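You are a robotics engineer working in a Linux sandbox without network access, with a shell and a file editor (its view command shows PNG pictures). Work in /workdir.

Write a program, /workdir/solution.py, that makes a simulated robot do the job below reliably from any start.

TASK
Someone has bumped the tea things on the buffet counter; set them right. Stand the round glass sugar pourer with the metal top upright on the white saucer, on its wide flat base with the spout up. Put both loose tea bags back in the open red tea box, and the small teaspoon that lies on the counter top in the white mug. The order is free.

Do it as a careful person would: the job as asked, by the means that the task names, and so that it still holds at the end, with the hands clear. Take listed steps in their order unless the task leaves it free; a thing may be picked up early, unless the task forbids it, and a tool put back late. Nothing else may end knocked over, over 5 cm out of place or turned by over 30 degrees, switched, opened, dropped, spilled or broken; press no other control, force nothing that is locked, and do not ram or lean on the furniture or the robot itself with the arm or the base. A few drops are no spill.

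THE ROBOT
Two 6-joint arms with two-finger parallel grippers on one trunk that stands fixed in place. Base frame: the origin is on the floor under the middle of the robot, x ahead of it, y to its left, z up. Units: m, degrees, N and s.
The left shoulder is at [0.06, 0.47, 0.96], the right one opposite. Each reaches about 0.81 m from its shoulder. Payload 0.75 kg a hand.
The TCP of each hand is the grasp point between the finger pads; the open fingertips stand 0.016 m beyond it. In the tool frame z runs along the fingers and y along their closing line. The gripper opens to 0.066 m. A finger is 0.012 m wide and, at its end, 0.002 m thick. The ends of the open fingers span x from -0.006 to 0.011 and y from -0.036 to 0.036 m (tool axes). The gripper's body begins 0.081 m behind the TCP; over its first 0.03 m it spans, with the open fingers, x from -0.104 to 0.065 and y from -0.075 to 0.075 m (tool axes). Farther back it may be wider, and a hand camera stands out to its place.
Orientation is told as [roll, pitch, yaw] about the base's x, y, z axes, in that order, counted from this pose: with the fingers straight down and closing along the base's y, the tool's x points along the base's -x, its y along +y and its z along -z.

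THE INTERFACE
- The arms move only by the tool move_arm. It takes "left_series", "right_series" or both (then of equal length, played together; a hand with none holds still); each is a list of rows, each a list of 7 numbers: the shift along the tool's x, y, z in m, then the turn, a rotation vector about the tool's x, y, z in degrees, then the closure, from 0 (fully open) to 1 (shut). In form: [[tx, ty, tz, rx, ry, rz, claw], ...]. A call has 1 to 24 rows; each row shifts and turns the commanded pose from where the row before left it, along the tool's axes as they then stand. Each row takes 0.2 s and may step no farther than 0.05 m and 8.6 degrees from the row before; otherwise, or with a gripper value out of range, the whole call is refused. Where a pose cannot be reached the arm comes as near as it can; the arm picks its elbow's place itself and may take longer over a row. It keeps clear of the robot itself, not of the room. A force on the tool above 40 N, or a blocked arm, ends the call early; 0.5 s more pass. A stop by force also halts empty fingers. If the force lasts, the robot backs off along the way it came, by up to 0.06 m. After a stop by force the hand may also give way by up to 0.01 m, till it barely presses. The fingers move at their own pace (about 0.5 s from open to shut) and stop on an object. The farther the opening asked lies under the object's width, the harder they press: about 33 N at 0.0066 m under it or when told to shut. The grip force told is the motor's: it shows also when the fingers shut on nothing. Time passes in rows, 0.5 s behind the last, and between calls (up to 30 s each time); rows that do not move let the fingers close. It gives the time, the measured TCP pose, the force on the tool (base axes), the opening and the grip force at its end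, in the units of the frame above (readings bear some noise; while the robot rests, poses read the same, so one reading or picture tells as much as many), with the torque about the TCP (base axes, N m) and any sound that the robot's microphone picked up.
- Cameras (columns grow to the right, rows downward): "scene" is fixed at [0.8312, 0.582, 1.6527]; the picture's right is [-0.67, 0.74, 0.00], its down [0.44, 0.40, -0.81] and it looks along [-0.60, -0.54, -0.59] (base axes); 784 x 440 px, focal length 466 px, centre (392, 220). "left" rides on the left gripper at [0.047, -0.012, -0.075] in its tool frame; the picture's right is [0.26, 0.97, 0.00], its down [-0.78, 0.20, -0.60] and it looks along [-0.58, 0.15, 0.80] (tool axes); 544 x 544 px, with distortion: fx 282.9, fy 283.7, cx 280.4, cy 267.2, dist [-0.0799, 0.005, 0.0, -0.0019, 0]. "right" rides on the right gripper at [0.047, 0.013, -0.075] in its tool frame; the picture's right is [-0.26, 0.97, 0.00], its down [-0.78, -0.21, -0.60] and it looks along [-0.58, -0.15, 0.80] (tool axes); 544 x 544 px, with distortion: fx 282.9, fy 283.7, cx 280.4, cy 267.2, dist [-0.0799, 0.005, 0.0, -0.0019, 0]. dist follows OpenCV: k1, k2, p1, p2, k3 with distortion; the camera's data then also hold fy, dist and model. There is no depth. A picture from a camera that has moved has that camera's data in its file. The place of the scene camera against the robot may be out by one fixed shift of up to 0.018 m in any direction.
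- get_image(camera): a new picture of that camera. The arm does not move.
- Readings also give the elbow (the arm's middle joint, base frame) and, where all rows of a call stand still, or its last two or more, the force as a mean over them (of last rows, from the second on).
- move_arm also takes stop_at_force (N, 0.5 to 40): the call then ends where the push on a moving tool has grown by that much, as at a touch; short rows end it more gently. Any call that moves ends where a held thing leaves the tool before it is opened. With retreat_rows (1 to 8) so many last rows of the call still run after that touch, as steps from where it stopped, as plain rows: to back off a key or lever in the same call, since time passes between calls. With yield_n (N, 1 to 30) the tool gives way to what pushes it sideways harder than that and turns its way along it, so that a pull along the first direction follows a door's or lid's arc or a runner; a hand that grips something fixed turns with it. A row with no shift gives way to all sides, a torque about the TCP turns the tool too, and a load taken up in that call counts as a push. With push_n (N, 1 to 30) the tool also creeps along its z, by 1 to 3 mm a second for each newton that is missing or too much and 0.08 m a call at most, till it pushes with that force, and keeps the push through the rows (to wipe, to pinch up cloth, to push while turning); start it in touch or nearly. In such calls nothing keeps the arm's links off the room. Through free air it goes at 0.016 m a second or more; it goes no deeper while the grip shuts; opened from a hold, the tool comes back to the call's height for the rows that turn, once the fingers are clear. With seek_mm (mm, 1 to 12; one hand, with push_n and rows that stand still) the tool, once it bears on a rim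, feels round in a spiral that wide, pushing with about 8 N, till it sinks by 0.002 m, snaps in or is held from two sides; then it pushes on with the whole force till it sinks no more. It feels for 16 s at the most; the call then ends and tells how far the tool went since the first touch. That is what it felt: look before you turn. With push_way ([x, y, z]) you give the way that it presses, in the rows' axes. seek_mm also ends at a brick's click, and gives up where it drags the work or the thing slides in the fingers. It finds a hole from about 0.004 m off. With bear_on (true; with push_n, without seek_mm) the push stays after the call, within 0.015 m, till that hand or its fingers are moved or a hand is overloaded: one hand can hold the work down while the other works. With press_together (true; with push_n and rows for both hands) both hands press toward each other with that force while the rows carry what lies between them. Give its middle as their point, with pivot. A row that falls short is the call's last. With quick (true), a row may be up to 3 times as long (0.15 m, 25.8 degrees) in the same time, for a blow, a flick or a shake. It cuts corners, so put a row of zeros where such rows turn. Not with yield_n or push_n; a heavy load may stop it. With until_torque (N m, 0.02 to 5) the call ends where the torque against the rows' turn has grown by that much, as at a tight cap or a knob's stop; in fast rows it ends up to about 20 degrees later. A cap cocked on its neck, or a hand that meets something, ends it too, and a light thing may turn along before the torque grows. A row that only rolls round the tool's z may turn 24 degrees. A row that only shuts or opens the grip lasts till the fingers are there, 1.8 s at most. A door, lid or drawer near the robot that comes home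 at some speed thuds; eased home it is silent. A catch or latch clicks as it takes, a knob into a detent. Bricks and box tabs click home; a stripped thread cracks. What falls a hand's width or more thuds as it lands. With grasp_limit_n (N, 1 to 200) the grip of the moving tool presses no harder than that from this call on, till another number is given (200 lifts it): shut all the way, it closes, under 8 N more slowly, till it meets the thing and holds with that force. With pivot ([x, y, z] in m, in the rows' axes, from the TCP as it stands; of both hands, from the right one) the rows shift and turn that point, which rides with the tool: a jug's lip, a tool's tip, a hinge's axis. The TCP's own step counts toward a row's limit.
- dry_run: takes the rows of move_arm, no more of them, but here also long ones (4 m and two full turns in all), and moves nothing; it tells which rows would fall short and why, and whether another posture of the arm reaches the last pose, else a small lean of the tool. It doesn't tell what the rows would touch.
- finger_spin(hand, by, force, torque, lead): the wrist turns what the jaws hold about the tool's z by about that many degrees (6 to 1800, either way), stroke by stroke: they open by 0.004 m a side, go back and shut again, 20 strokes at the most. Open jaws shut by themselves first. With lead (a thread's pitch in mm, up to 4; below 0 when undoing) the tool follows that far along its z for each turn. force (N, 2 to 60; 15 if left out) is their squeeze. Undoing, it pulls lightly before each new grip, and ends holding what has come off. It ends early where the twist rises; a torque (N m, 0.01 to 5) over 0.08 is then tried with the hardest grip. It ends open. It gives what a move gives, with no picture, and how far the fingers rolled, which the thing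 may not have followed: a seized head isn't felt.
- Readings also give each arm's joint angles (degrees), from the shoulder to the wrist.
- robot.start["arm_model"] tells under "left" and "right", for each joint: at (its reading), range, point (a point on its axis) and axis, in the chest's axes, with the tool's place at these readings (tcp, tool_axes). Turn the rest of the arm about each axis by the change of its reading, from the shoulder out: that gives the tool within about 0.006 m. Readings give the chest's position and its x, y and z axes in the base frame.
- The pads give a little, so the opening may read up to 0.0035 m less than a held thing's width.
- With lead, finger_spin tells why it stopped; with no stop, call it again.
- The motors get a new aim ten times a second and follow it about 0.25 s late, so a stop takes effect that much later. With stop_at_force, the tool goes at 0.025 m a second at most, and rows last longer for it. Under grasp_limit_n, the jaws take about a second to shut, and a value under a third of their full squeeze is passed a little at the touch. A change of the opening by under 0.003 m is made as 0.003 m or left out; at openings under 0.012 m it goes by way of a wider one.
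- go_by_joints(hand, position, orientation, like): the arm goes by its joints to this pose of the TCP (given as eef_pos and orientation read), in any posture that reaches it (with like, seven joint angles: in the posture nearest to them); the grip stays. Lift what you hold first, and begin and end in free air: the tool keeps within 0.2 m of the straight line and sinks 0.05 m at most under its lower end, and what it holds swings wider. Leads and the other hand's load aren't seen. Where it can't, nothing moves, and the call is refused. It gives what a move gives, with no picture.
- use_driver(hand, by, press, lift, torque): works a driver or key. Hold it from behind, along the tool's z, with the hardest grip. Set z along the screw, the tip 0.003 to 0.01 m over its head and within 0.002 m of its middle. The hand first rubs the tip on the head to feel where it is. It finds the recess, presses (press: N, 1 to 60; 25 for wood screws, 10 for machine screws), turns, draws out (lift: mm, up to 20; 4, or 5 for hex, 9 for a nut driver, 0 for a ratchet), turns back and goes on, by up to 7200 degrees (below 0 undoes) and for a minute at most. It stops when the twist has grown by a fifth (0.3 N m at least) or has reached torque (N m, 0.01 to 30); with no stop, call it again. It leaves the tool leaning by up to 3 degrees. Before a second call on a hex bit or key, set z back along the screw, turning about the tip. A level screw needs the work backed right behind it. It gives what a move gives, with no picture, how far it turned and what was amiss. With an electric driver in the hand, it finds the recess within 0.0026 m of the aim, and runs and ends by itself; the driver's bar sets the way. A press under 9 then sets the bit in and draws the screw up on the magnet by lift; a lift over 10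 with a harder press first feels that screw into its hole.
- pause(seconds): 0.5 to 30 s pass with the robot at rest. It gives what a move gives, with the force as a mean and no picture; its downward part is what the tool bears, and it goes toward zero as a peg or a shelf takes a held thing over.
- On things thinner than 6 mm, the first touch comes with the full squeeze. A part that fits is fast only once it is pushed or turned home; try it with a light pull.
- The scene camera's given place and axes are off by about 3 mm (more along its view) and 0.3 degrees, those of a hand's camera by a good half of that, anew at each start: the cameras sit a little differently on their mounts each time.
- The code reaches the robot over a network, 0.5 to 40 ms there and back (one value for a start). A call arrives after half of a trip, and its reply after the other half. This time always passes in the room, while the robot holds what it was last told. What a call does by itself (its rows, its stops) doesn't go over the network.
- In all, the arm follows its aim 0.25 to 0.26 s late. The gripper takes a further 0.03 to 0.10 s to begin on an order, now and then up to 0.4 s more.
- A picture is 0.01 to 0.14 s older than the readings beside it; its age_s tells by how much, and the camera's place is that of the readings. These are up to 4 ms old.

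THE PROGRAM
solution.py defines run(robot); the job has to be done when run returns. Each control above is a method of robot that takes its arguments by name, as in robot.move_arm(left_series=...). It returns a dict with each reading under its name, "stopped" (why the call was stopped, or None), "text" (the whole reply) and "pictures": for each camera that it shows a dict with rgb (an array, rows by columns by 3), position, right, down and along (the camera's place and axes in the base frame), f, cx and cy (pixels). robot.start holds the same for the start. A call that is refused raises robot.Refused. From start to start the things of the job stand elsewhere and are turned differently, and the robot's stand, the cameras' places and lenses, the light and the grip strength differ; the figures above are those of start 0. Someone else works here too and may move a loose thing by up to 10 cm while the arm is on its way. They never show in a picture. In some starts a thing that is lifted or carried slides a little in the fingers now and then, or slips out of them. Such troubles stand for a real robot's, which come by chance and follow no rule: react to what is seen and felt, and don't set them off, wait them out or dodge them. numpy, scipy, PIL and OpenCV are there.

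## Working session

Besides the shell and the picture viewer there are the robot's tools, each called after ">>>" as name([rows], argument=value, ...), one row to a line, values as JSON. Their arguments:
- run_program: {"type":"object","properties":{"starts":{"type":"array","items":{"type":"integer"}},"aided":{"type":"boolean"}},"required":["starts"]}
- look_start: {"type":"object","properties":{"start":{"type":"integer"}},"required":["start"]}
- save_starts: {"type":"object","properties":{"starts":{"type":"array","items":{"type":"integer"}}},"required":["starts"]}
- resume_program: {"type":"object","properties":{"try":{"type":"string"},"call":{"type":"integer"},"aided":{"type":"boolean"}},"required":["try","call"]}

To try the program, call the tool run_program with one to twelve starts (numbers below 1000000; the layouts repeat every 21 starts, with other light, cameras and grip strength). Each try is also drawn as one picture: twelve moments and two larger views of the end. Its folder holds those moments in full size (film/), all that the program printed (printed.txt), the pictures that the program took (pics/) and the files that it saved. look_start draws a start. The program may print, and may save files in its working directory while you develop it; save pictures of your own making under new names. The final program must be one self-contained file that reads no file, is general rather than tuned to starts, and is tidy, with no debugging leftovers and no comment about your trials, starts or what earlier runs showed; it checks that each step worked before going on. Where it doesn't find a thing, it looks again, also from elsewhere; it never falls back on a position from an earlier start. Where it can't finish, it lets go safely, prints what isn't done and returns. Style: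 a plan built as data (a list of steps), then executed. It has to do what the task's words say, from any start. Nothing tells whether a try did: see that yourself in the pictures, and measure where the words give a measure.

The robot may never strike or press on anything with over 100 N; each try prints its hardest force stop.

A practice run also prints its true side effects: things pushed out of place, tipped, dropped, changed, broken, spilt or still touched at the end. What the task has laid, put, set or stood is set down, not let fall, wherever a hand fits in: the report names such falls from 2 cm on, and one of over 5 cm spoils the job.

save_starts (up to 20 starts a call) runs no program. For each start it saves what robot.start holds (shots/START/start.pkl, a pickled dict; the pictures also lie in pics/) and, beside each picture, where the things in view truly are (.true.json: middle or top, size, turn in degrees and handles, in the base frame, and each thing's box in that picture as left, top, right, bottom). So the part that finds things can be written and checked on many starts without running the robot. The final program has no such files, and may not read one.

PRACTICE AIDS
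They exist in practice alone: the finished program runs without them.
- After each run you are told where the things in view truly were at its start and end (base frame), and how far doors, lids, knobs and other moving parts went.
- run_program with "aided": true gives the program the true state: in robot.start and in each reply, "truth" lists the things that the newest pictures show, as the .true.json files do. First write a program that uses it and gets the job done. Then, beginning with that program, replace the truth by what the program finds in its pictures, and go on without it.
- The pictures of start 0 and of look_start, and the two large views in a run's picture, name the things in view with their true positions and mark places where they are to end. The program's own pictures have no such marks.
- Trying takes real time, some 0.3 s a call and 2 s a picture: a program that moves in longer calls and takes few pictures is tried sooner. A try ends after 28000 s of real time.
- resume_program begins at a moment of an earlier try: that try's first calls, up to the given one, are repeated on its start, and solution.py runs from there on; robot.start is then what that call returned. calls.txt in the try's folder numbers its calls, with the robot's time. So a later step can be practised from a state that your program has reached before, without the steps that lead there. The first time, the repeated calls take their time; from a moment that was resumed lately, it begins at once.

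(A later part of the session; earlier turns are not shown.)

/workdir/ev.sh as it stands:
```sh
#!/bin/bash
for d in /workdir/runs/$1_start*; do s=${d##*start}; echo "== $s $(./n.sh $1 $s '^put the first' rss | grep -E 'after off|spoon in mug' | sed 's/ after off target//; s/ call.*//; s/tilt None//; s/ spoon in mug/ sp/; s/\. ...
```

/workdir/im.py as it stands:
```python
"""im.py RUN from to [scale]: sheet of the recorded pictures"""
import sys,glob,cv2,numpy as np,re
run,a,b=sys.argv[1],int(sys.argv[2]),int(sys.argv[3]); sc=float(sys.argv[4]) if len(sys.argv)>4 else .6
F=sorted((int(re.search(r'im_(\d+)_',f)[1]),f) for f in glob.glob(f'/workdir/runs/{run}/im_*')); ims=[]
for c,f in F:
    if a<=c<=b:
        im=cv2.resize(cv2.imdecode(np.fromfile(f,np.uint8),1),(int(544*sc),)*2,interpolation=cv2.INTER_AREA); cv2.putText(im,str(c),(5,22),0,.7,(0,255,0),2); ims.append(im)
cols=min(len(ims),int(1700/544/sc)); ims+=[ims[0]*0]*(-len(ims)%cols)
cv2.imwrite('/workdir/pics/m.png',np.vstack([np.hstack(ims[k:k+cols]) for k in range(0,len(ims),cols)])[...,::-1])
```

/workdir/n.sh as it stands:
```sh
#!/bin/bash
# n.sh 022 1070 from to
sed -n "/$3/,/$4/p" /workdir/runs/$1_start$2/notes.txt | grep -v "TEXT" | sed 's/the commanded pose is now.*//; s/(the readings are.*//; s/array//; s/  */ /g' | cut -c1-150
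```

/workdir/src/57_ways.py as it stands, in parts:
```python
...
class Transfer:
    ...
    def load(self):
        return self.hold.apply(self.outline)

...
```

>>> run_program(starts=[7351,7357,7358,7359,7362,7364,7368,7369], aided=true)

```text
start 7351: the program ran to its end; ended at 441 s after 193 calls; force stops 0; side effects: none; picture: runs/031_start7351/film.png
truly, at the start (base frame, m): sugar pourer middle [0.468, -0.023, 0.931], turned 178.0 degrees; saucer middle [0.32, 0.047, 0.91], turned -83.0 degrees; tea bag middle [0.316, 0.196, 0.905], turned -81.0 degrees; tea box middle [0.452, 0.129, 0.939], turned 95.0 degrees; tea bag middle [0.262, 0.29, 0.905], turned 85.0 degrees; teaspoon middle [0.349, -0.069, 0.907], turned 4.0 degrees; mug middle [0.317, -0.186, 0.947], turned 85.0 degrees; walnut half middle [0.337, 0.535, 0.975], turned -79.0 degrees; prune middle [0.339, 0.428, 0.957], turned -144.0 degrees; walnut half middle [0.328, 0.538, 0.962], turned -161.0 degrees; walnut half middle [0.364, 0.534, 0.962], turned -168.0 degrees; walnut half middle [0.397, 0.537, 0.975], turned 97.0 degrees; walnut half middle [0.385, 0.566, 0.981], turned 38.0 degrees; walnut half middle [0.373, 0.552, 0.968], turned 77.0 degrees; prune middle [0.364, 0.448, 0.95], turned -172.0 degrees; prune middle [0.326, 0.404, 0.948], turned -105.0 degrees
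truly, at the end (base frame, m): sugar pourer middle [0.322, 0.038, 0.976], turned -95.0 degrees; saucer middle [0.32, 0.047, 0.91], turned -83.0 degrees; tea bag middle [0.465, 0.127, 0.929]; tea box middle [0.452, 0.129, 0.939], turned 95.0 degrees; tea bag middle [0.456, 0.136, 0.939]; teaspoon middle [0.297, -0.188, 0.972], turned -42.0 degrees; mug middle [0.317, -0.186, 0.947], turned 85.0 degrees; walnut half middle [0.337, 0.535, 0.975], turned -79.0 degrees; walnut half middle [0.328, 0.538, 0.962], turned -161.0 degrees; prune middle [0.339, 0.428, 0.957], turned -144.0 degrees; walnut half middle [0.364, 0.534, 0.962], turned -168.0 degrees; walnut half middle [0.397, 0.537, 0.975], turned 97.0 degrees; walnut half middle [0.385, 0.566, 0.981], turned 38.0 degrees; walnut half middle [0.373, 0.552, 0.968], turned 77.0 degrees; prune middle [0.364, 0.448, 0.95], turned -172.0 degrees; prune middle [0.326, 0.404, 0.948], turned -105.0 degrees

start 7357: the program ran to its end; ended at 446 s after 203 calls; force stops 0; side effects: none; picture: runs/031_start7357/film.png
truly, at the start (base frame, m): sugar pourer middle [0.516, -0.011, 0.931], turned -180.0 degrees; saucer middle [0.383, 0.076, 0.91], turned -178.0 degrees; tea bag middle [0.358, 0.201, 0.905], turned 8.0 degrees; tea box middle [0.582, 0.217, 0.939], turned -176.0 degrees; tea bag middle [0.296, 0.327, 0.905], turned 162.0 degrees; teaspoon middle [0.399, -0.061, 0.907], turned 6.0 degrees; mug middle [0.455, -0.173, 0.947], turned -76.0 degrees; walnut half middle [0.367, 0.543, 0.975], turned -77.0 degrees; prune middle [0.371, 0.435, 0.957], turned -142.0 degrees; walnut half middle [0.357, 0.545, 0.962], turned -159.0 degrees; prune middle [0.36, 0.411, 0.948], turned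 -103.0 degrees; prune middle [0.396, 0.456, 0.95], turned -171.0 degrees; walnut half middle [0.394, 0.543, 0.962], turned -166.0 degrees; prune middle [0.372, 0.443, 0.941], turned -152.0 degrees; walnut half middle [0.401, 0.56, 0.968], turned 79.0 degrees; walnut half middle [0.358, 0.554, 0.949], turned 127.0 degrees
truly, at the end (base frame, m): sugar pourer middle [0.385, 0.074, 0.974], turned -126.0 degrees; saucer middle [0.383, 0.077, 0.91], turned -179.0 degrees; tea box middle [0.582, 0.217, 0.939], turned -176.0 degrees; mug middle [0.455, -0.173, 0.947], turned -76.0 degrees; walnut half middle [0.367, 0.543, 0.975], turned -77.0 degrees; prune middle [0.371, 0.435, 0.957], turned -142.0 degrees; walnut half middle [0.357, 0.545, 0.962], turned -159.0 degrees; prune middle [0.36, 0.411, 0.948], turned -103.0 degrees; walnut half middle [0.394, 0.543, 0.962], turned -166.0 degrees; prune middle [0.396, 0.456, 0.95], turned -170.0 degrees; prune middle [0.372, 0.443, 0.941], turned -152.0 degrees; walnut half middle [0.345, 0.592, 0.965], turned -97.0 degrees; walnut half middle [0.401, 0.56, 0.968], turned 79.0 degrees; walnut half middle [0.374, 0.57, 0.96], turned -40.0 degrees; walnut half middle [0.373, 0.589, 0.969], turned 134.0 degrees; walnut half middle [0.413, 0.575, 0.981], turned 40.0 degrees

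start 7358: the program ran to its end; ended at 702 s after 290 calls; force stops 0; side effects: none; picture: runs/031_start7358/film.png
truly, at the start (base frame, m): sugar pourer middle [0.575, -0.198, 0.93], turned -22.0 degrees; saucer middle [0.412, -0.113, 0.91], turned 5.0 degrees; tea bag middle [0.337, 0.072, 0.905], turned 81.0 degrees; tea box middle [0.517, 0.028, 0.939], turned -1.0 degrees; tea bag middle [0.34, 0.251, 0.905], turned -19.0 degrees; teaspoon middle [0.325, -0.308, 0.907], turned -94.0 degrees; mug middle [0.417, -0.347, 0.947], turned -175.0 degrees; walnut half middle [0.422, 0.454, 0.974], turned -175.0 degrees; walnut half middle [0.435, 0.488, 0.977], turned -156.0 degrees; walnut half middle [0.427, 0.531, 0.978], turned 21.0 degrees; walnut half middle [0.425, 0.481, 0.965], turned -12.0 degrees; walnut half middle [0.424, 0.435, 0.965], turned -105.0 degrees; walnut half middle [0.449, 0.513, 0.979], turned 21.0 degrees; walnut half middle [0.463, 0.5, 0.986], turned -61.0 degrees; walnut half middle [0.432, 0.521, 0.965], turned 145.0 degrees; walnut half middle [0.451, 0.428, 0.969], turned 127.0 degrees
truly, at the end (base frame, m): sugar pourer middle [0.412, -0.111, 0.974], turned 32.0 degrees; saucer middle [0.412, -0.113, 0.91], turned 5.0 degrees; tea box middle [0.517, 0.028, 0.939], turned -1.0 degrees; tea bag middle [0.482, 0.049, 0.928]; teaspoon middle [0.441, -0.251, 0.972], turned -113.0 degrees; mug middle [0.413, -0.277, 0.947], turned -162.0 degrees; walnut half middle [0.422, 0.454, 0.974], turned -175.0 degrees; walnut half middle [0.435, 0.488, 0.977], turned -156.0 degrees; walnut half middle [0.427, 0.531, 0.978], turned 21.0 degrees; walnut half middle [0.425, 0.481, 0.965], turned -12.0 degrees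; walnut half middle [0.424, 0.435, 0.965], turned -105.0 degrees; walnut half middle [0.449, 0.513, 0.979], turned 21.0 degrees; walnut half middle [0.463, 0.5, 0.986], turned -61.0 degrees; walnut half middle [0.432, 0.521, 0.965], turned 145.0 degrees; walnut half middle [0.451, 0.428, 0.969], turned 127.0 degrees; walnut half middle [0.438, 0.383, 0.975], turned -85.0 degrees
A try to put the teaspoon in the mug was given up: something holds the hand up over the teaspoon.
A try to stand the sugar pourer on the saucer was given up: something holds the hand up over the sugar pourer.

start 7359: the program ran to its end; ended at 470 s after 196 calls; force stops 0; side effects: none; picture: runs/031_start7359/film.png
truly, at the start (base frame, m): sugar pourer middle [0.583, -0.133, 0.931], turned 14.0 degrees; saucer middle [0.447, -0.041, 0.91], turned -179.0 degrees; tea bag middle [0.421, 0.101, 0.905], turned -66.0 degrees; tea box middle [0.632, 0.084, 0.939], turned -3.0 degrees; tea bag middle [0.389, 0.276, 0.905], turned -147.0 degrees; teaspoon middle [0.42, -0.13, 0.907], turned -152.0 degrees; mug middle [0.443, -0.282, 0.947], turned -77.0 degrees; walnut half middle [0.472, 0.511, 0.974], turned -176.0 degrees; walnut half middle [0.474, 0.492, 0.965], turned -105.0 degrees; walnut half middle [0.488, 0.44, 0.975], turned -85.0 degrees; walnut half middle [0.479, 0.443, 0.962], turned -167.0 degrees; walnut half middle [0.486, 0.545, 0.977], turned -156.0 degrees; walnut half middle [0.476, 0.538, 0.965], turned -13.0 degrees; walnut half middle [0.479, 0.486, 0.951], turned 92.0 degrees; walnut half middle [0.501, 0.484, 0.969], turned 126.0 degrees; walnut half middle [0.481, 0.452, 0.949], turned 119.0 degrees
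truly, at the end (base frame, m): sugar pourer middle [0.452, -0.038, 0.974], turned -76.0 degrees; saucer middle [0.447, -0.041, 0.91], turned -179.0 degrees; tea box middle [0.627, 0.085, 0.939], turned 0.0 degrees; teaspoon middle [0.456, -0.272, 0.969], turned 157.0 degrees; mug middle [0.443, -0.282, 0.947], turned -77.0 degrees; walnut half middle [0.472, 0.511, 0.974], turned -176.0 degrees; walnut half middle [0.474, 0.492, 0.965], turned -105.0 degrees; walnut half middle [0.488, 0.44, 0.975], turned -85.0 degrees; walnut half middle [0.479, 0.443, 0.962], turned -167.0 degrees; walnut half middle [0.486, 0.545, 0.977], turned -156.0 degrees; walnut half middle [0.476, 0.538, 0.965], turned -13.0 degrees; walnut half middle [0.479, 0.486, 0.951], turned 92.0 degrees; walnut half middle [0.501, 0.484, 0.969], turned 126.0 degrees; walnut half middle [0.477, 0.587, 0.978], turned 21.0 degrees; walnut half middle [0.499, 0.465, 0.96], turned -48.0 degrees; walnut half middle [0.494, 0.514, 0.954], turned 39.0 degrees

start 7362: the program ran to its end; ended at 622 s after 267 calls; force stops 0; side effects: none; picture: runs/031_start7362/film.png
truly, at the start (base frame, m): sugar pourer middle [0.521, -0.052, 0.931], turned 176.0 degrees; saucer middle [0.42, 0.027, 0.91], turned -170.0 degrees; tea bag middle [0.39, 0.159, 0.905], turned 62.0 degrees; tea box middle [0.592, 0.166, 0.939], turned -96.0 degrees; tea bag middle [0.331, 0.273, 0.905], turned -55.0 degrees; teaspoon middle [0.37, -0.089, 0.907], turned -177.0 degrees; mug middle [0.422, -0.21, 0.947], turned -33.0 degrees; walnut half middle [0.417, 0.513, 0.975], turned -82.0 degrees; walnut half middle [0.408, 0.515, 0.962], turned -163.0 degrees; walnut half middle [0.397, 0.582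, 0.974], turned -172.0 degrees; walnut half middle [0.4, 0.563, 0.965], turned -102.0 degrees; prune middle [0.413, 0.405, 0.957], turned -147.0 degrees; walnut half middle [0.41, 0.525, 0.949], turned 123.0 degrees; walnut half middle [0.427, 0.558, 0.969], turned 130.0 degrees; walnut half middle [0.427, 0.539, 0.96], turned -45.0 degrees; walnut half middle [0.444, 0.51, 0.962], turned -171.0 degrees
truly, at the end (base frame, m): sugar pourer middle [0.421, 0.026, 0.974], turned -115.0 degrees; saucer middle [0.42, 0.026, 0.91], turned -169.0 degrees; tea box middle [0.592, 0.166, 0.939], turned -96.0 degrees; tea bag middle [0.598, 0.142, 0.932]; teaspoon middle [0.424, -0.212, 0.97], turned 135.0 degrees; mug middle [0.422, -0.21, 0.947], turned -33.0 degrees; walnut half middle [0.417, 0.513, 0.975], turned -82.0 degrees; walnut half middle [0.408, 0.515, 0.962], turned -163.0 degrees; walnut half middle [0.397, 0.582, 0.974], turned -172.0 degrees; walnut half middle [0.4, 0.563, 0.965], turned -102.0 degrees; prune middle [0.413, 0.405, 0.957], turned -147.0 degrees; walnut half middle [0.427, 0.558, 0.969], turned 130.0 degrees; walnut half middle [0.427, 0.539, 0.96], turned -45.0 degrees; walnut half middle [0.444, 0.51, 0.962], turned -171.0 degrees; walnut half middle [0.406, 0.558, 0.951], turned 95.0 degrees; walnut half middle [0.453, 0.527, 0.968], turned 75.0 degrees

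start 7364: the program ran to its end; ended at 907 s after 370 calls; force stops 1, the hardest at 40 N; side effects: teaspoon on the floor; picture: runs/031_start7364/film.png
truly, at the start (base frame, m): sugar pourer middle [0.546, -0.042, 0.93], turned 178.0 degrees; saucer middle [0.445, 0.03, 0.91], turned -1.0 degrees; tea bag middle [0.409, 0.178, 0.905], turned -47.0 degrees; tea box middle [0.53, 0.171, 0.939], turned 3.0 degrees; tea bag middle [0.346, 0.323, 0.905], turned -90.0 degrees; teaspoon middle [0.41, -0.093, 0.907], turned 178.0 degrees; mug middle [0.441, -0.198, 0.947], turned -47.0 degrees; walnut half middle [0.422, 0.519, 0.975], turned -80.0 degrees; walnut half middle [0.413, 0.521, 0.962], turned -161.0 degrees; walnut half middle [0.403, 0.569, 0.965], turned -100.0 degrees; walnut half middle [0.4, 0.588, 0.974], turned -170.0 degrees; prune middle [0.422, 0.411, 0.957], turned -145.0 degrees; walnut half middle [0.414, 0.531, 0.949], turned 124.0 degrees; walnut half middle [0.431, 0.565, 0.969], turned 132.0 degrees; walnut half middle [0.431, 0.545, 0.96], turned -43.0 degrees; prune middle [0.409, 0.387, 0.948], turned -106.0 degrees
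truly, at the end (base frame, m): sugar pourer middle [0.445, 0.018, 0.976], turned -112.0 degrees; saucer middle [0.444, 0.03, 0.91], turned -1.0 degrees; tea bag middle [0.529, 0.166, 0.928]; tea box middle [0.53, 0.171, 0.939], turned 3.0 degrees; teaspoon middle [0.149, -0.525, 0.008], turned 82.0 degrees; mug middle [0.441, -0.198, 0.947], turned -47.0 degrees; walnut half middle [0.422, 0.519, 0.975], turned -80.0 degrees; walnut half middle [0.413, 0.521, 0.962], turned -161.0 degrees; walnut half middle [0.403, 0.569, 0.965], turned -100.0 degrees; walnut half middle [0.4, 0.588, 0.974], turned -170.0 degrees; prune middle [0.422, 0.411, 0.957], turned -145.0 degrees; walnut half middle [0.431, 0.565, 0.969], turned 132.0 degrees; walnut half middle [0.431, 0.545, 0.96], turned -43.0 degrees; prune middle [0.409, 0.387, 0.948], turned -106.0 degrees; walnut half middle [0.449, 0.517, 0.962], turned -169.0 degrees; walnut half middle [0.409, 0.565, 0.951], turned 97.0 degrees
A try to put the teaspoon in the mug was given up: the teaspoon needs another grip.
A try to put the teaspoon in the mug was given up: the teaspoon is not to be seen.
A try to put the teaspoon in the mug was given up: the teaspoon is not to be seen.
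A try to put the teaspoon in the mug was given up: the teaspoon is not to be seen.
A try to put the teaspoon in the mug was given up: the teaspoon is not to be seen.
A try to put the teaspoon in the mug was given up: the teaspoon is not to be seen.
Not done: put the teaspoon in the mug (the teaspoon is not to be seen).

start 7368: the program ran to its end; ended at 441 s after 201 calls; force stops 0; side effects: none; picture: runs/031_start7368/film.png
truly, at the start (base frame, m): sugar pourer middle [0.556, 0.033, 0.931], turned 24.0 degrees; saucer middle [0.44, 0.109, 0.91], turned -175.0 degrees; tea bag middle [0.397, 0.236, 0.905], turned -86.0 degrees; tea box middle [0.51, 0.244, 0.939], turned 5.0 degrees; tea bag middle [0.322, 0.319, 0.905], turned 84.0 degrees; teaspoon middle [0.44, -0.027, 0.907], turned 19.0 degrees; mug middle [0.399, -0.142, 0.947], turned 97.0 degrees; prune middle [0.394, 0.48, 0.957], turned -143.0 degrees; prune middle [0.382, 0.456, 0.948], turned -104.0 degrees; walnut half middle [0.39, 0.588, 0.975], turned -78.0 degrees; prune middle [0.394, 0.488, 0.941], turned -153.0 degrees; prune middle [0.419, 0.501, 0.95], turned -171.0 degrees; walnut half middle [0.381, 0.59, 0.962], turned -159.0 degrees; prune middle [0.389, 0.436, 0.932], turned -45.0 degrees; prune middle [0.433, 0.481, 0.948], turned -179.0 degrees; prune middle [0.425, 0.462, 0.941], turned -177.0 degrees
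truly, at the end (base frame, m): sugar pourer middle [0.439, 0.109, 0.974], turned -76.0 degrees; saucer middle [0.44, 0.109, 0.91], turned -175.0 degrees; tea bag middle [0.505, 0.228, 0.933]; tea box middle [0.51, 0.244, 0.939], turned 5.0 degrees; teaspoon middle [0.386, -0.142, 0.972], turned -42.0 degrees; mug middle [0.399, -0.142, 0.947], turned 97.0 degrees; prune middle [0.394, 0.48, 0.957], turned -143.0 degrees; prune middle [0.382, 0.456, 0.948], turned -104.0 degrees; walnut half middle [0.39, 0.588, 0.975], turned -78.0 degrees; prune middle [0.394, 0.488, 0.941], turned -153.0 degrees; prune middle [0.419, 0.501, 0.95], turned -171.0 degrees; walnut half middle [0.381, 0.59, 0.962], turned -159.0 degrees; prune middle [0.389, 0.436, 0.932], turned -45.0 degrees; prune middle [0.388, 0.466, 0.929], turned -101.0 degrees; prune middle [0.433, 0.481, 0.948], turned -179.0 degrees; prune middle [0.425, 0.462, 0.941], turned -177.0 degrees

start 7369: the program ran to its end; ended at 563 s after 253 calls; force stops 0; side effects: none; picture: runs/031_start7369/film.png
truly, at the start (base frame, m): sugar pourer middle [0.499, 0.055, 0.931], turned 173.0 degrees; saucer middle [0.358, 0.146, 0.91], turned -1.0 degrees; tea bag middle [0.368, 0.274, 0.905], turned 70.0 degrees; tea box middle [0.591, 0.271, 0.939], turned 113.0 degrees; tea bag middle [0.324, 0.362, 0.905], turned 44.0 degrees; teaspoon middle [0.392, 0.0, 0.907], turned 177.0 degrees; mug middle [0.376, -0.106, 0.947], turned 141.0 degrees; prune middle [0.395, 0.493, 0.948], turned -110.0 degrees; prune middle [0.41, 0.516, 0.957], turned -149.0 degrees; prune middle [0.4, 0.473, 0.932], turned -51.0 degrees; prune middle [0.411, 0.524, 0.941], turned -159.0 degrees; prune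 spoon middle [0.45, 0.431, 0.962], turned -82.0 degrees; prune middle [0.403, 0.503, 0.929], turned -107.0 degrees; prune middle [0.437, 0.534, 0.95], turned -178.0 degrees; prune middle [0.439, 0.495, 0.941], turned 177.0 degrees; prune middle [0.449, 0.512, 0.948], turned 175.0 degrees
truly, at the end (base frame, m): sugar pourer middle [0.36, 0.144, 0.974], turned -141.0 degrees; saucer middle [0.358, 0.146, 0.91], turned -1.0 degrees; tea box middle [0.591, 0.271, 0.939], turned 113.0 degrees; tea bag middle [0.592, 0.306, 0.939]; teaspoon middle [0.404, -0.126, 0.969], turned 119.0 degrees; mug middle [0.376, -0.106, 0.947], turned 141.0 degrees; prune middle [0.395, 0.493, 0.948], turned -110.0 degrees; prune middle [0.41, 0.516, 0.957], turned -149.0 degrees; prune middle [0.4, 0.473, 0.932], turned -51.0 degrees; prune middle [0.411, 0.524, 0.941], turned -159.0 degrees; prune spoon middle [0.45, 0.431, 0.962], turned -82.0 degrees; prune middle [0.403, 0.503, 0.929], turned -107.0 degrees; prune middle [0.437, 0.534, 0.95], turned -178.0 degrees; prune middle [0.439, 0.495, 0.941], turned 177.0 degrees; prune middle [0.449, 0.512, 0.948], turned 175.0 degrees; walnut half middle [0.418, 0.624, 0.975], turned -84.0 degrees
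A try to put the teaspoon in the mug was given up: the teaspoon needs another grip.
```

```bash
cd /workdir; ./n.sh 031 7364 "^put the teaspoon" "^FAULT" | head -40; echo; for s in 7351 7364; do echo == $s; ./n.sh 031 $s "^stand the" "rss" | grep -vE "find (first|second|tea box|mug|ghost|teaspoon)|spoon in|FAULT the teasp|put the tea" | head -70; done
```

```text
put the teaspoon in the mug 80
 plan right SpoonToMug 10.7 [ -0.031 10.719 13.168 0.03 180. ] 0
 plan left SpoonToMug 23.1 [ -0.015 43.146 12.585 0.03 180. ] 0
 gripgap 8.5 [ 51. 42. 54. -17. 88. 52.]
 find teaspoon 2.49 (([ 0.41 , -0.098, 0.9 ]), 179) [0.0015 0.8095]
 neighbour saucer 2.04 0.59 [-0.07 -0.09 0.16]
 neighbour sugar pourer 2.08 0.92 [-0.17 -0.02 0.14]
 neighbour sugar pourer 2.17 0.31 [-0.16 -0.02 0.08]
 confirm teaspoon 0.2753 [0.0034 4.473 ]
 down [-0.7 1.4 1.1] [19.4 25.1 1.6] 53
 shut 0.0015 33.2 [0.2 1.5 3.3]
 lifted true-expected [ 0. 9. 11.] tilt 74 op 0.0015
 release 22.2 [ -0.002 -0. 0.012 -196.656 -22.581 -5.682] el 99
TROUBLE the teaspoon needs another grip 93
 free place [ 0.3556 -0.074 0.903 ] [ 0.4103 -0.0981 0.903 ] [ 0.0598 100.6207]
 set [-0.2 0.2 1.1] 0.0015 [1.1 3.7 6.5]
 set true-expected [-3. 1. 12.] tilt 73 op 0.0015
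FAULT the teaspoon needs another grip
put the teaspoon in the mug 137
FAULT the teaspoon is not to be seen
put the teaspoon in the mug 233
FAULT the teaspoon is not to be seen
put the teaspoon in the mug 269
FAULT the teaspoon is not to be seen
put the teaspoon in the mug 303
FAULT the teaspoon is not to be seen
put the teaspoon in the mug 337
FAULT the teaspoon is not to be seen

== 7351
stand the sugar pourer on the saucer 105
 plan left PourerToSaucer 4.8 [ 0.044 8.222 -19.913 0.009 -84.176 0. ] 0
 gripgap 13.0 [ -52. 40. 57. 12. 66. -147.]
 find sugar pourer 2.8 (([ 0.462, -0.025, 0.931]), 93) [0.0008 0.8491]
 neighbour tea box 2.2 0.85 [-0.01 -0.14 0.12]
 neighbour tea box 2.0 1.0 [-0.02 -0.14 0.1 ]
 confirm sugar pourer 0.4295 [0.0006 2.5723]
 down [-0.8 0.3 -0.8] [ 2.8 -5.3 7.6] 56
 shut 0.0536 6.9 [ 0. 0.9 -1.7]
 swing [ 0.0221 -0.0128 0.0098 45.3966 12.0072] elbow [56, 55, 53, 53, 57, 65]
 lifted true-expected [ 9. -15. -2.] tilt 9 op 0.0532
 release 0.8 [96.027 42.404] el 102
 find saucer 2.46 (([0.314, 0.048, 0.9 ]), 0) [0. 0.]
 above true-expected [ 7. -15. -3.] tilt 7 op 0.0532
 confirm saucer 0.275 [0.0008 0. ]
 set [ 1.1 -2.6 4.8] 0.0532 [-2.9 1.9 1.9]
 set true-expected [ 7. -13. -2.] tilt 7 op 0.0532
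 check view [0.01 0.18 0.98] 0.21 1.0
 find saucer 1.86 (([0.314, 0.046, 0.9 ]), 0) [0.0014 0. ]
 find sugar pourer 1.96 (([0.314, 0.039, 0.974]), 0) [0.0082 0. ]
 stands [-0.1418 -6.8902 74.5 ]
 after off target [ 3. -11. 66.] tilt 5 call 133
centre the sugar pourer on the saucer 134
 plan left PourerToWell 0.8 [ 0.052 -15.591 0.113 0.01 -2.358 180. ] 0
 gripgap 101.7 [-65. 23. 65. 14. 85. 117.]
 viewpoint 9.7051 [-0.0195 -0.0012 0.0005 -4.167 -2.0426 -2.7484]
 find sugar pourer 2.33 (([0.314, 0.041, 0.974]), 0) [0.0014 0. ]
 neighbour saucer 1.43 0.89 [0.02 0.01 0.24]
 neighbour tea box 1.04 0.27 [-0.11 -0.08 0.21]
 confirm sugar pourer 0.3111 [0.0037 0. ]
 down [ 0.2 -0.7 0.4] [ 11.2 -24.4 6.5] 65
 shut 0.0549 18.6 [ 0.2 -0.7 0.4]
 lifted true-expected [ 9. -5. 1.] tilt 5 op 0.0549
 set [ 0.2 -0.6 0.1] 0.0549 [ 10.6 -26. 5. ]
 set true-expected [ 8. -4. 1.] tilt 6 op 0.0549
 check view [-0.18 0. 0.98] 0.23 1.0
 find saucer 2.18 (([0.314, 0.047, 0.9 ]), 0) [0.0011 0. ]
 find sugar pourer 1.92 (([0.312, 0.041, 0.974]), 0) [0.0052 0. ]
 stands [-1.5877 -6.1178 74.5 ]
 after off target [ 2. -9. 66.] tilt 4 call 157
 find saucer 2.3 (([0.314, 0.048, 0.9 ]), 0) [0.0004 0. ]
 find sugar pourer 1.84 (([0.317, 0.041, 0.974]), 0) [0.0042 0. ]
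 stands [ 2.3795 -6.611 74.5 ]
rss 405 cpu 134
== 7364
stand the sugar pourer on the saucer 171
 plan right PourerToSaucer 37.7 [ 0.043 -16.48 -32.384 0.004 55.731 0. ] 0
 plan left PourerToSaucer 24.7 [ 0.043 54.168 -0.457 0.003 12.94 180. ] 0
 gripgap 0.8 [-32. 51. 49. -53. 57. 78.]
 plan right PourerToSaucer 37.7 [ 0.043 -16.48 -32.384 0.004 55.731 0. ] 1
 plan left PourerToSaucer 24.7 [ 0.043 54.168 -0.457 0.003 12.94 180. ] 1
 gripgap 0.8 [-32. 51. 49. -53. 57. 78.]
 find sugar pourer 1.46 (([ 0.545, -0.048, 0.931]), 92) [0.002 0.907]
 neighbour saucer 1.87 0.33 [0.08 0.07 0.07]
 confirm sugar pourer 0.244 [0.0002 0.0811]
 down [-0.7 1.1 -2. ] [-8.5 6.4 3.4] 50
 shut 0.0533 6.3 [-0.3 0.9 -1.7]
 swing [ 0.008 -0.0122 -0.0095 -57.6424 23.6405] elbow [50, 49, 52, 53, 52, 49]
 lifted true-expected [ 5. -3. -9.] tilt 15 op 0.0532
 release 1.1 [-78.104 -54.644] el 86
 viewpoint 18.87 [-0.0356 -0.0045 0.0176 11.115 2.578 0.8458]
 STOPPED call 186 stopped in row 5 (left hand): the force on the tool passed its limit at 40 N 
 find saucer 1.6 (([0.444, 0.025, 0.9 ]), 0) [0.0012 0. ]
 above true-expected [ 2. -3. -10.] tilt 14 op 0.0532
 confirm saucer out of sight
 set [ 1. -3. 13.4] 0.0533 [ 4.7 -4.3 10.3]
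 set true-expected [ 2. -0. -9.] tilt 12 op 0.0533
 check view [-0.31 0.5 0.81] 0.23 0.9091
 find saucer 1.88 (([0.444, 0.025, 0.9 ]), 0) [0.0003 0. ]
 find sugar pourer 1.13 (([0.448, 0.012, 0.974]), 0) [0.0137 0. ]
 stands [ 3.5173 -13.0552 74.5 ]
 after off target [ 5. -16. 67.] tilt 8 call 202
centre the sugar pourer on the saucer 203
 plan left PourerToWell 1.5 [ 0.05 -50.9 -0.082 0.012 -0.142 180. ] 0
 gripgap 84.5 [-63. 33. 63. 49. 66. 103.]
 find sugar pourer 1.11 (([0.449, 0.016, 0.974]), 0) [0.0038 0. ]
 neighbour saucer 1.25 0.78 [-0.03 0. 0.24]
 confirm sugar pourer 0.2896 [0.004 0. ]
 down [ 0.8 -2.7 2.8] [ 2.9 -4.2 6.4] 62
 shut 0.0538 19.0 [ 0.7 -1.7 1.1]
 lifted true-expected [ 0. -3. 3.] tilt 8 op 0.0538
 set [-0.3 -0.6 -0.3] 0.0536 [ 2.7 -8.9 4.6]
 set true-expected [-0. -3. 3.] tilt 8 op 0.0536
 check view [-0.18 0.04 0.98] 0.22 1.0
 find saucer 2.07 (([0.444, 0.026, 0.9 ]), 0) [0.0012 0. ]
 find sugar pourer 2.11 (([0.444, 0.02 , 0.974]), 0) [0.0053 0. ]
 stands [ 0.6819 -6.3493 74.5 ]
 after off target [ 1. -12. 66.] tilt 5 call 232
 find saucer 2.31 (([0.443, 0.027, 0.9 ]), 0) [0.0008 0. ]
 find sugar pourer 1.78 (([0.444, 0.02 , 0.974]), 0) [0.0001 0. ]
 stands [ 1.5168 -6.7063 74.5 ]
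 find saucer 2.45 (([0.443, 0.026, 0.9 ]), 0) [0.0004 0. ]
 find sugar pourer 1.67 (([0.445, 0.02 , 0.974]), 0) [0.0006 0. ]
 stands [ 1.8563 -6.4324 74.5 ]
 find saucer 2.32 (([0.443, 0.027, 0.9 ]), 0) [0.0003 0. ]
 find sugar pourer 1.81 (([0.444, 0.02 , 0.974]), 0) [0.0008 0. ]
 stands [ 1.3437 -6.2584 74.5 ]
 find saucer 2.43 (([0.443, 0.026, 0.9 ]), 0) [0.0003 0. ]
 find sugar pourer 1.66 (([0.445, 0.02 , 0.974]), 0) [0.0014 0. ]
 stands [ 2.3786 -6.7895 74.5 ]
rss 441 cpu 291
```

```bash
cd /workdir && ./ev.sh 031
```

```text
== 7351  [12 -4 -9]  [ 13 -2 -10]  sp 0.0758 [-13 15 72] tilt 70 [ 3 -11 66] tilt 5 [ 2 -9 66] tilt 4
== 7357  [-37 -1 -26]  [ 9 1 -27]  sp 0.0882 [-11 22 71] tilt 68 [-1 8 64] tilt 0 [ 2 -3 64] tilt 0
== 7358  [ -7 0 -24]  [ -7 0 -24]  sp 0.0032 sp 0.0596 [ 8 21 72] tilt 69 [ -1 -10 64] tilt 0 [ 0 2 64] tilt 0
 MOVED mug [-4. 70. 0.] call 78
TROUBLE something holds the hand up over the teaspoon 87
TROUBLE something holds the hand up over the sugar pourer 159
== 7359  [ 39 -2 -24]  [-23 2 -27]  sp 0.0579 [ 13 -12 69] tilt 66 [ 0 -5 64] tilt 0 [ 5 3 64] tilt 0
== 7362  [ 0 -2 -29]  [ -1 -4 -28]  sp 0.0654 [ 17 -11 70] tilt 67 [ 3 -14 67] tilt 7 [ 0 -9 64] tilt 0 [ 1 0 64] tilt 0
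== 7364  [-24 -1 -30]  [-24 -1 -30]  sp 0.0016 sp 0.0027 sp 0.0035 [ 5 -16 67] tilt 8 [ 1 -12 66] tilt 5 sp 0.0025 sp 0.0025 sp 0.0044 sp 0.0027 sp 0.0027 sp 0.0042
TROUBLE the teaspoon needs another grip 93
FAULT the teaspoon is not to be seen
 STOPPED call 186 stopped in row 5 (left hand): the force on the tool passed its limit at 40 N 
FAULT the teaspoon is not to be seen
FAULT the teaspoon is not to be seen
FAULT the teaspoon is not to be seen
FAULT the teaspoon is not to be seen
== 7368  [ 28 3 -28]  [ 28 3 -29]  sp 0.0749 [-13 17 72] tilt 70 [ 0 8 64] tilt 0 [-1 0 64] tilt 0
== 7369  [-12 29 -29]  [-12 29 -29]  sp 0.0056 sp 0.0611 [11 -7 69] tilt 98 [ 1 9 64] tilt 0 [ 2 -2 64] tilt 0
TROUBLE the teaspoon needs another grip 88
```

```bash
cd /workdir && python3 im.py 031_start7364 82 126 .6; python3 - <<'EOF'
import pickle,numpy as np
log=pickle.load(open('/workdir/runs/031_start7364/log.pkl','rb'))
for i in range(83,108):
    n,k,r=log[i]; t=[ (t['centre'],t.get('yaw'),t.get('tilt')) for t in r.get('truth') or [] if t['name']=='teaspoon']
    print(i,n,[(a,len(v),round(v[0][6],2)) for a,v in k.items() if 'series' in a],r.get('time'),r.get('right_eef_pos'),r.get('right_orientation'),r.get('right_gripper_width'),t,[l for l in r['text'].split('\n') if 'sound' in l or 'thud' in l])
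EOF
```

```text
83 move_arm [('right_series', 11, 0.55)] 231.2 [0.4418, -0.0784, 0.9568] [-11.8, -11.1, 3.9] 0.03 [([0.41, -0.093, 0.907], 178.0, 0)] []
84 move_arm [('right_series', 2, 0.55)] 232.2 [0.4414, -0.0788, 0.9525] [-12.2, -10.8, 4.4] 0.03 [([0.41, -0.093, 0.907], 178.0, 0)] []
85 get_image [] None None None None [([0.41, -0.093, 0.907], 178.0, 0)] []
86 move_arm [('right_series', 6, 0.55)] 234.1 [0.4407, -0.0835, 0.9318] [-12.3, -10.8, 4.2] 0.03 [([0.41, -0.093, 0.907], 178.0, 0)] []
87 move_arm [('right_series', 6, 0.55)] 235.8 [0.4397, -0.0858, 0.9202] [-12.3, -10.8, 4.2] 0.03 [([0.41, -0.093, 0.907], 178.0, 0)] []
88 move_arm [('right_series', 2, 0.8)] 236.9 [0.4397, -0.0858, 0.9202] [-12.3, -10.8, 4.2] 0.013 [([0.41, -0.093, 0.907], 178.0, 0)] []
89 move_arm [('right_series', 4, 0.8)] 238.2 [0.4401, -0.0853, 0.92] [-12.1, -10.9, 4.2] 0.013 [([0.41, -0.093, 0.907], 178.0, 0)] []
90 move_arm [('right_series', 2, 1.0)] 239.3 [0.4406, -0.0857, 0.9225] [-11.9, -11.3, 4.2] 0.0015 [([0.411, -0.089, 0.911], 168.0, 74)] []
91 move_arm [('right_series', 2, 1.0)] 240.3 [0.4406, -0.0857, 0.9225] [-11.9, -11.3, 4.2] 0.0015 [([0.411, -0.089, 0.911], 168.0, 74)] []
92 move_arm [('right_series', 7, 1.0)] 242.4 [0.4406, -0.0749, 0.964] [-11.9, -11.2, 4.2] 0.0015 [([0.41, -0.078, 0.953], 169.0, 74)] []
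93 move_arm [('right_series', 2, 1.0)] 243.8 [0.4406, -0.0749, 0.964] [-11.9, -11.2, 4.3] 0.0015 [([0.41, -0.078, 0.953], 169.0, 74)] []
94 move_arm [('right_series', 24, 1.0)] 249.5 [0.3847, -0.0439, 0.9878] [-9.6, -12.4, 67.7] 0.0015 [([0.373, -0.076, 0.975], -127.0, 77)] []
95 move_arm [('right_series', 17, 1.0)] 253.4 [0.343, -0.0391, 0.9574] [-14.3, -12.0, 104.8] 0.0015 [([0.351, -0.073, 0.944], -91.0, 74)] []
96 move_arm [('right_series', 7, 1.0)] 255.3 [0.3439, -0.0385, 0.929] [-14.3, -12.0, 104.5] 0.0015 [([0.352, -0.073, 0.916], -91.0, 73)] []
97 get_image [] None None None None [([0.352, -0.073, 0.916], -91.0, 73)] []
98 move_arm [('right_series', 4, 0.7)] 257.3 [0.3439, -0.0381, 0.9292] [-14.4, -12.2, 104.5] 0.0204 [([0.145, -0.522, 0.007], 86.0, 172)] ['heard: thud, thud']
99 move_arm [('right_series', 8, 0.7)] 259.4 [0.3434, -0.04, 0.9988] [-14.4, -12.1, 104.5] 0.0204 [([0.149, -0.525, 0.008], 82.0, 176)] []
100 move_arm [('right_series', 3, 0.69)] 260.5 [0.3434, -0.0401, 0.999] [-14.4, -12.1, 104.5] 0.0204 [([0.149, -0.525, 0.008], 82.0, 176)] []
101 move_arm [('right_series', 6, 0.69)] 262.2 [0.3318, -0.0429, 1.0467] [-14.4, -12.2, 104.6] 0.0204 [([0.149, -0.525, 0.008], 82.0, 176)] []
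102 move_arm [('right_series', 19, 0.69)] 266.8 [0.3009, -0.4708, 1.1581] [0.2, 0.3, 0.2] 0.0204 [([0.149, -0.525, 0.008], 82.0, 176)] []
103 go_by_joints [] 267.5 [0.3004, -0.4712, 1.1582] [0.2, 0.3, -0.1] 0.0204 [([0.149, -0.525, 0.008], 82.0, 176)] []
104 move_arm [('left_series', 24, 0.0)] 272.8 [0.3004, -0.4712, 1.1582] [0.2, 0.3, -0.1] 0.0204 [([0.149, -0.525, 0.008], 82.0, 176)] []
105 move_arm [('left_series', 4, 0.0)] 274.2 [0.3004, -0.4712, 1.1582] [0.2, 0.3, -0.1] 0.0204 [([0.149, -0.525, 0.008], 82.0, 176)] []
106 get_image [] None None None None [([0.149, -0.525, 0.008], 82.0, 176)] []
107 move_arm [('left_series', 10, 0.0)] 276.7 [0.3003, -0.4712, 1.1582] [0.3, 0.3, -0.1] 0.0204 [([0.149, -0.525, 0.008], 82.0, 176)] []
```

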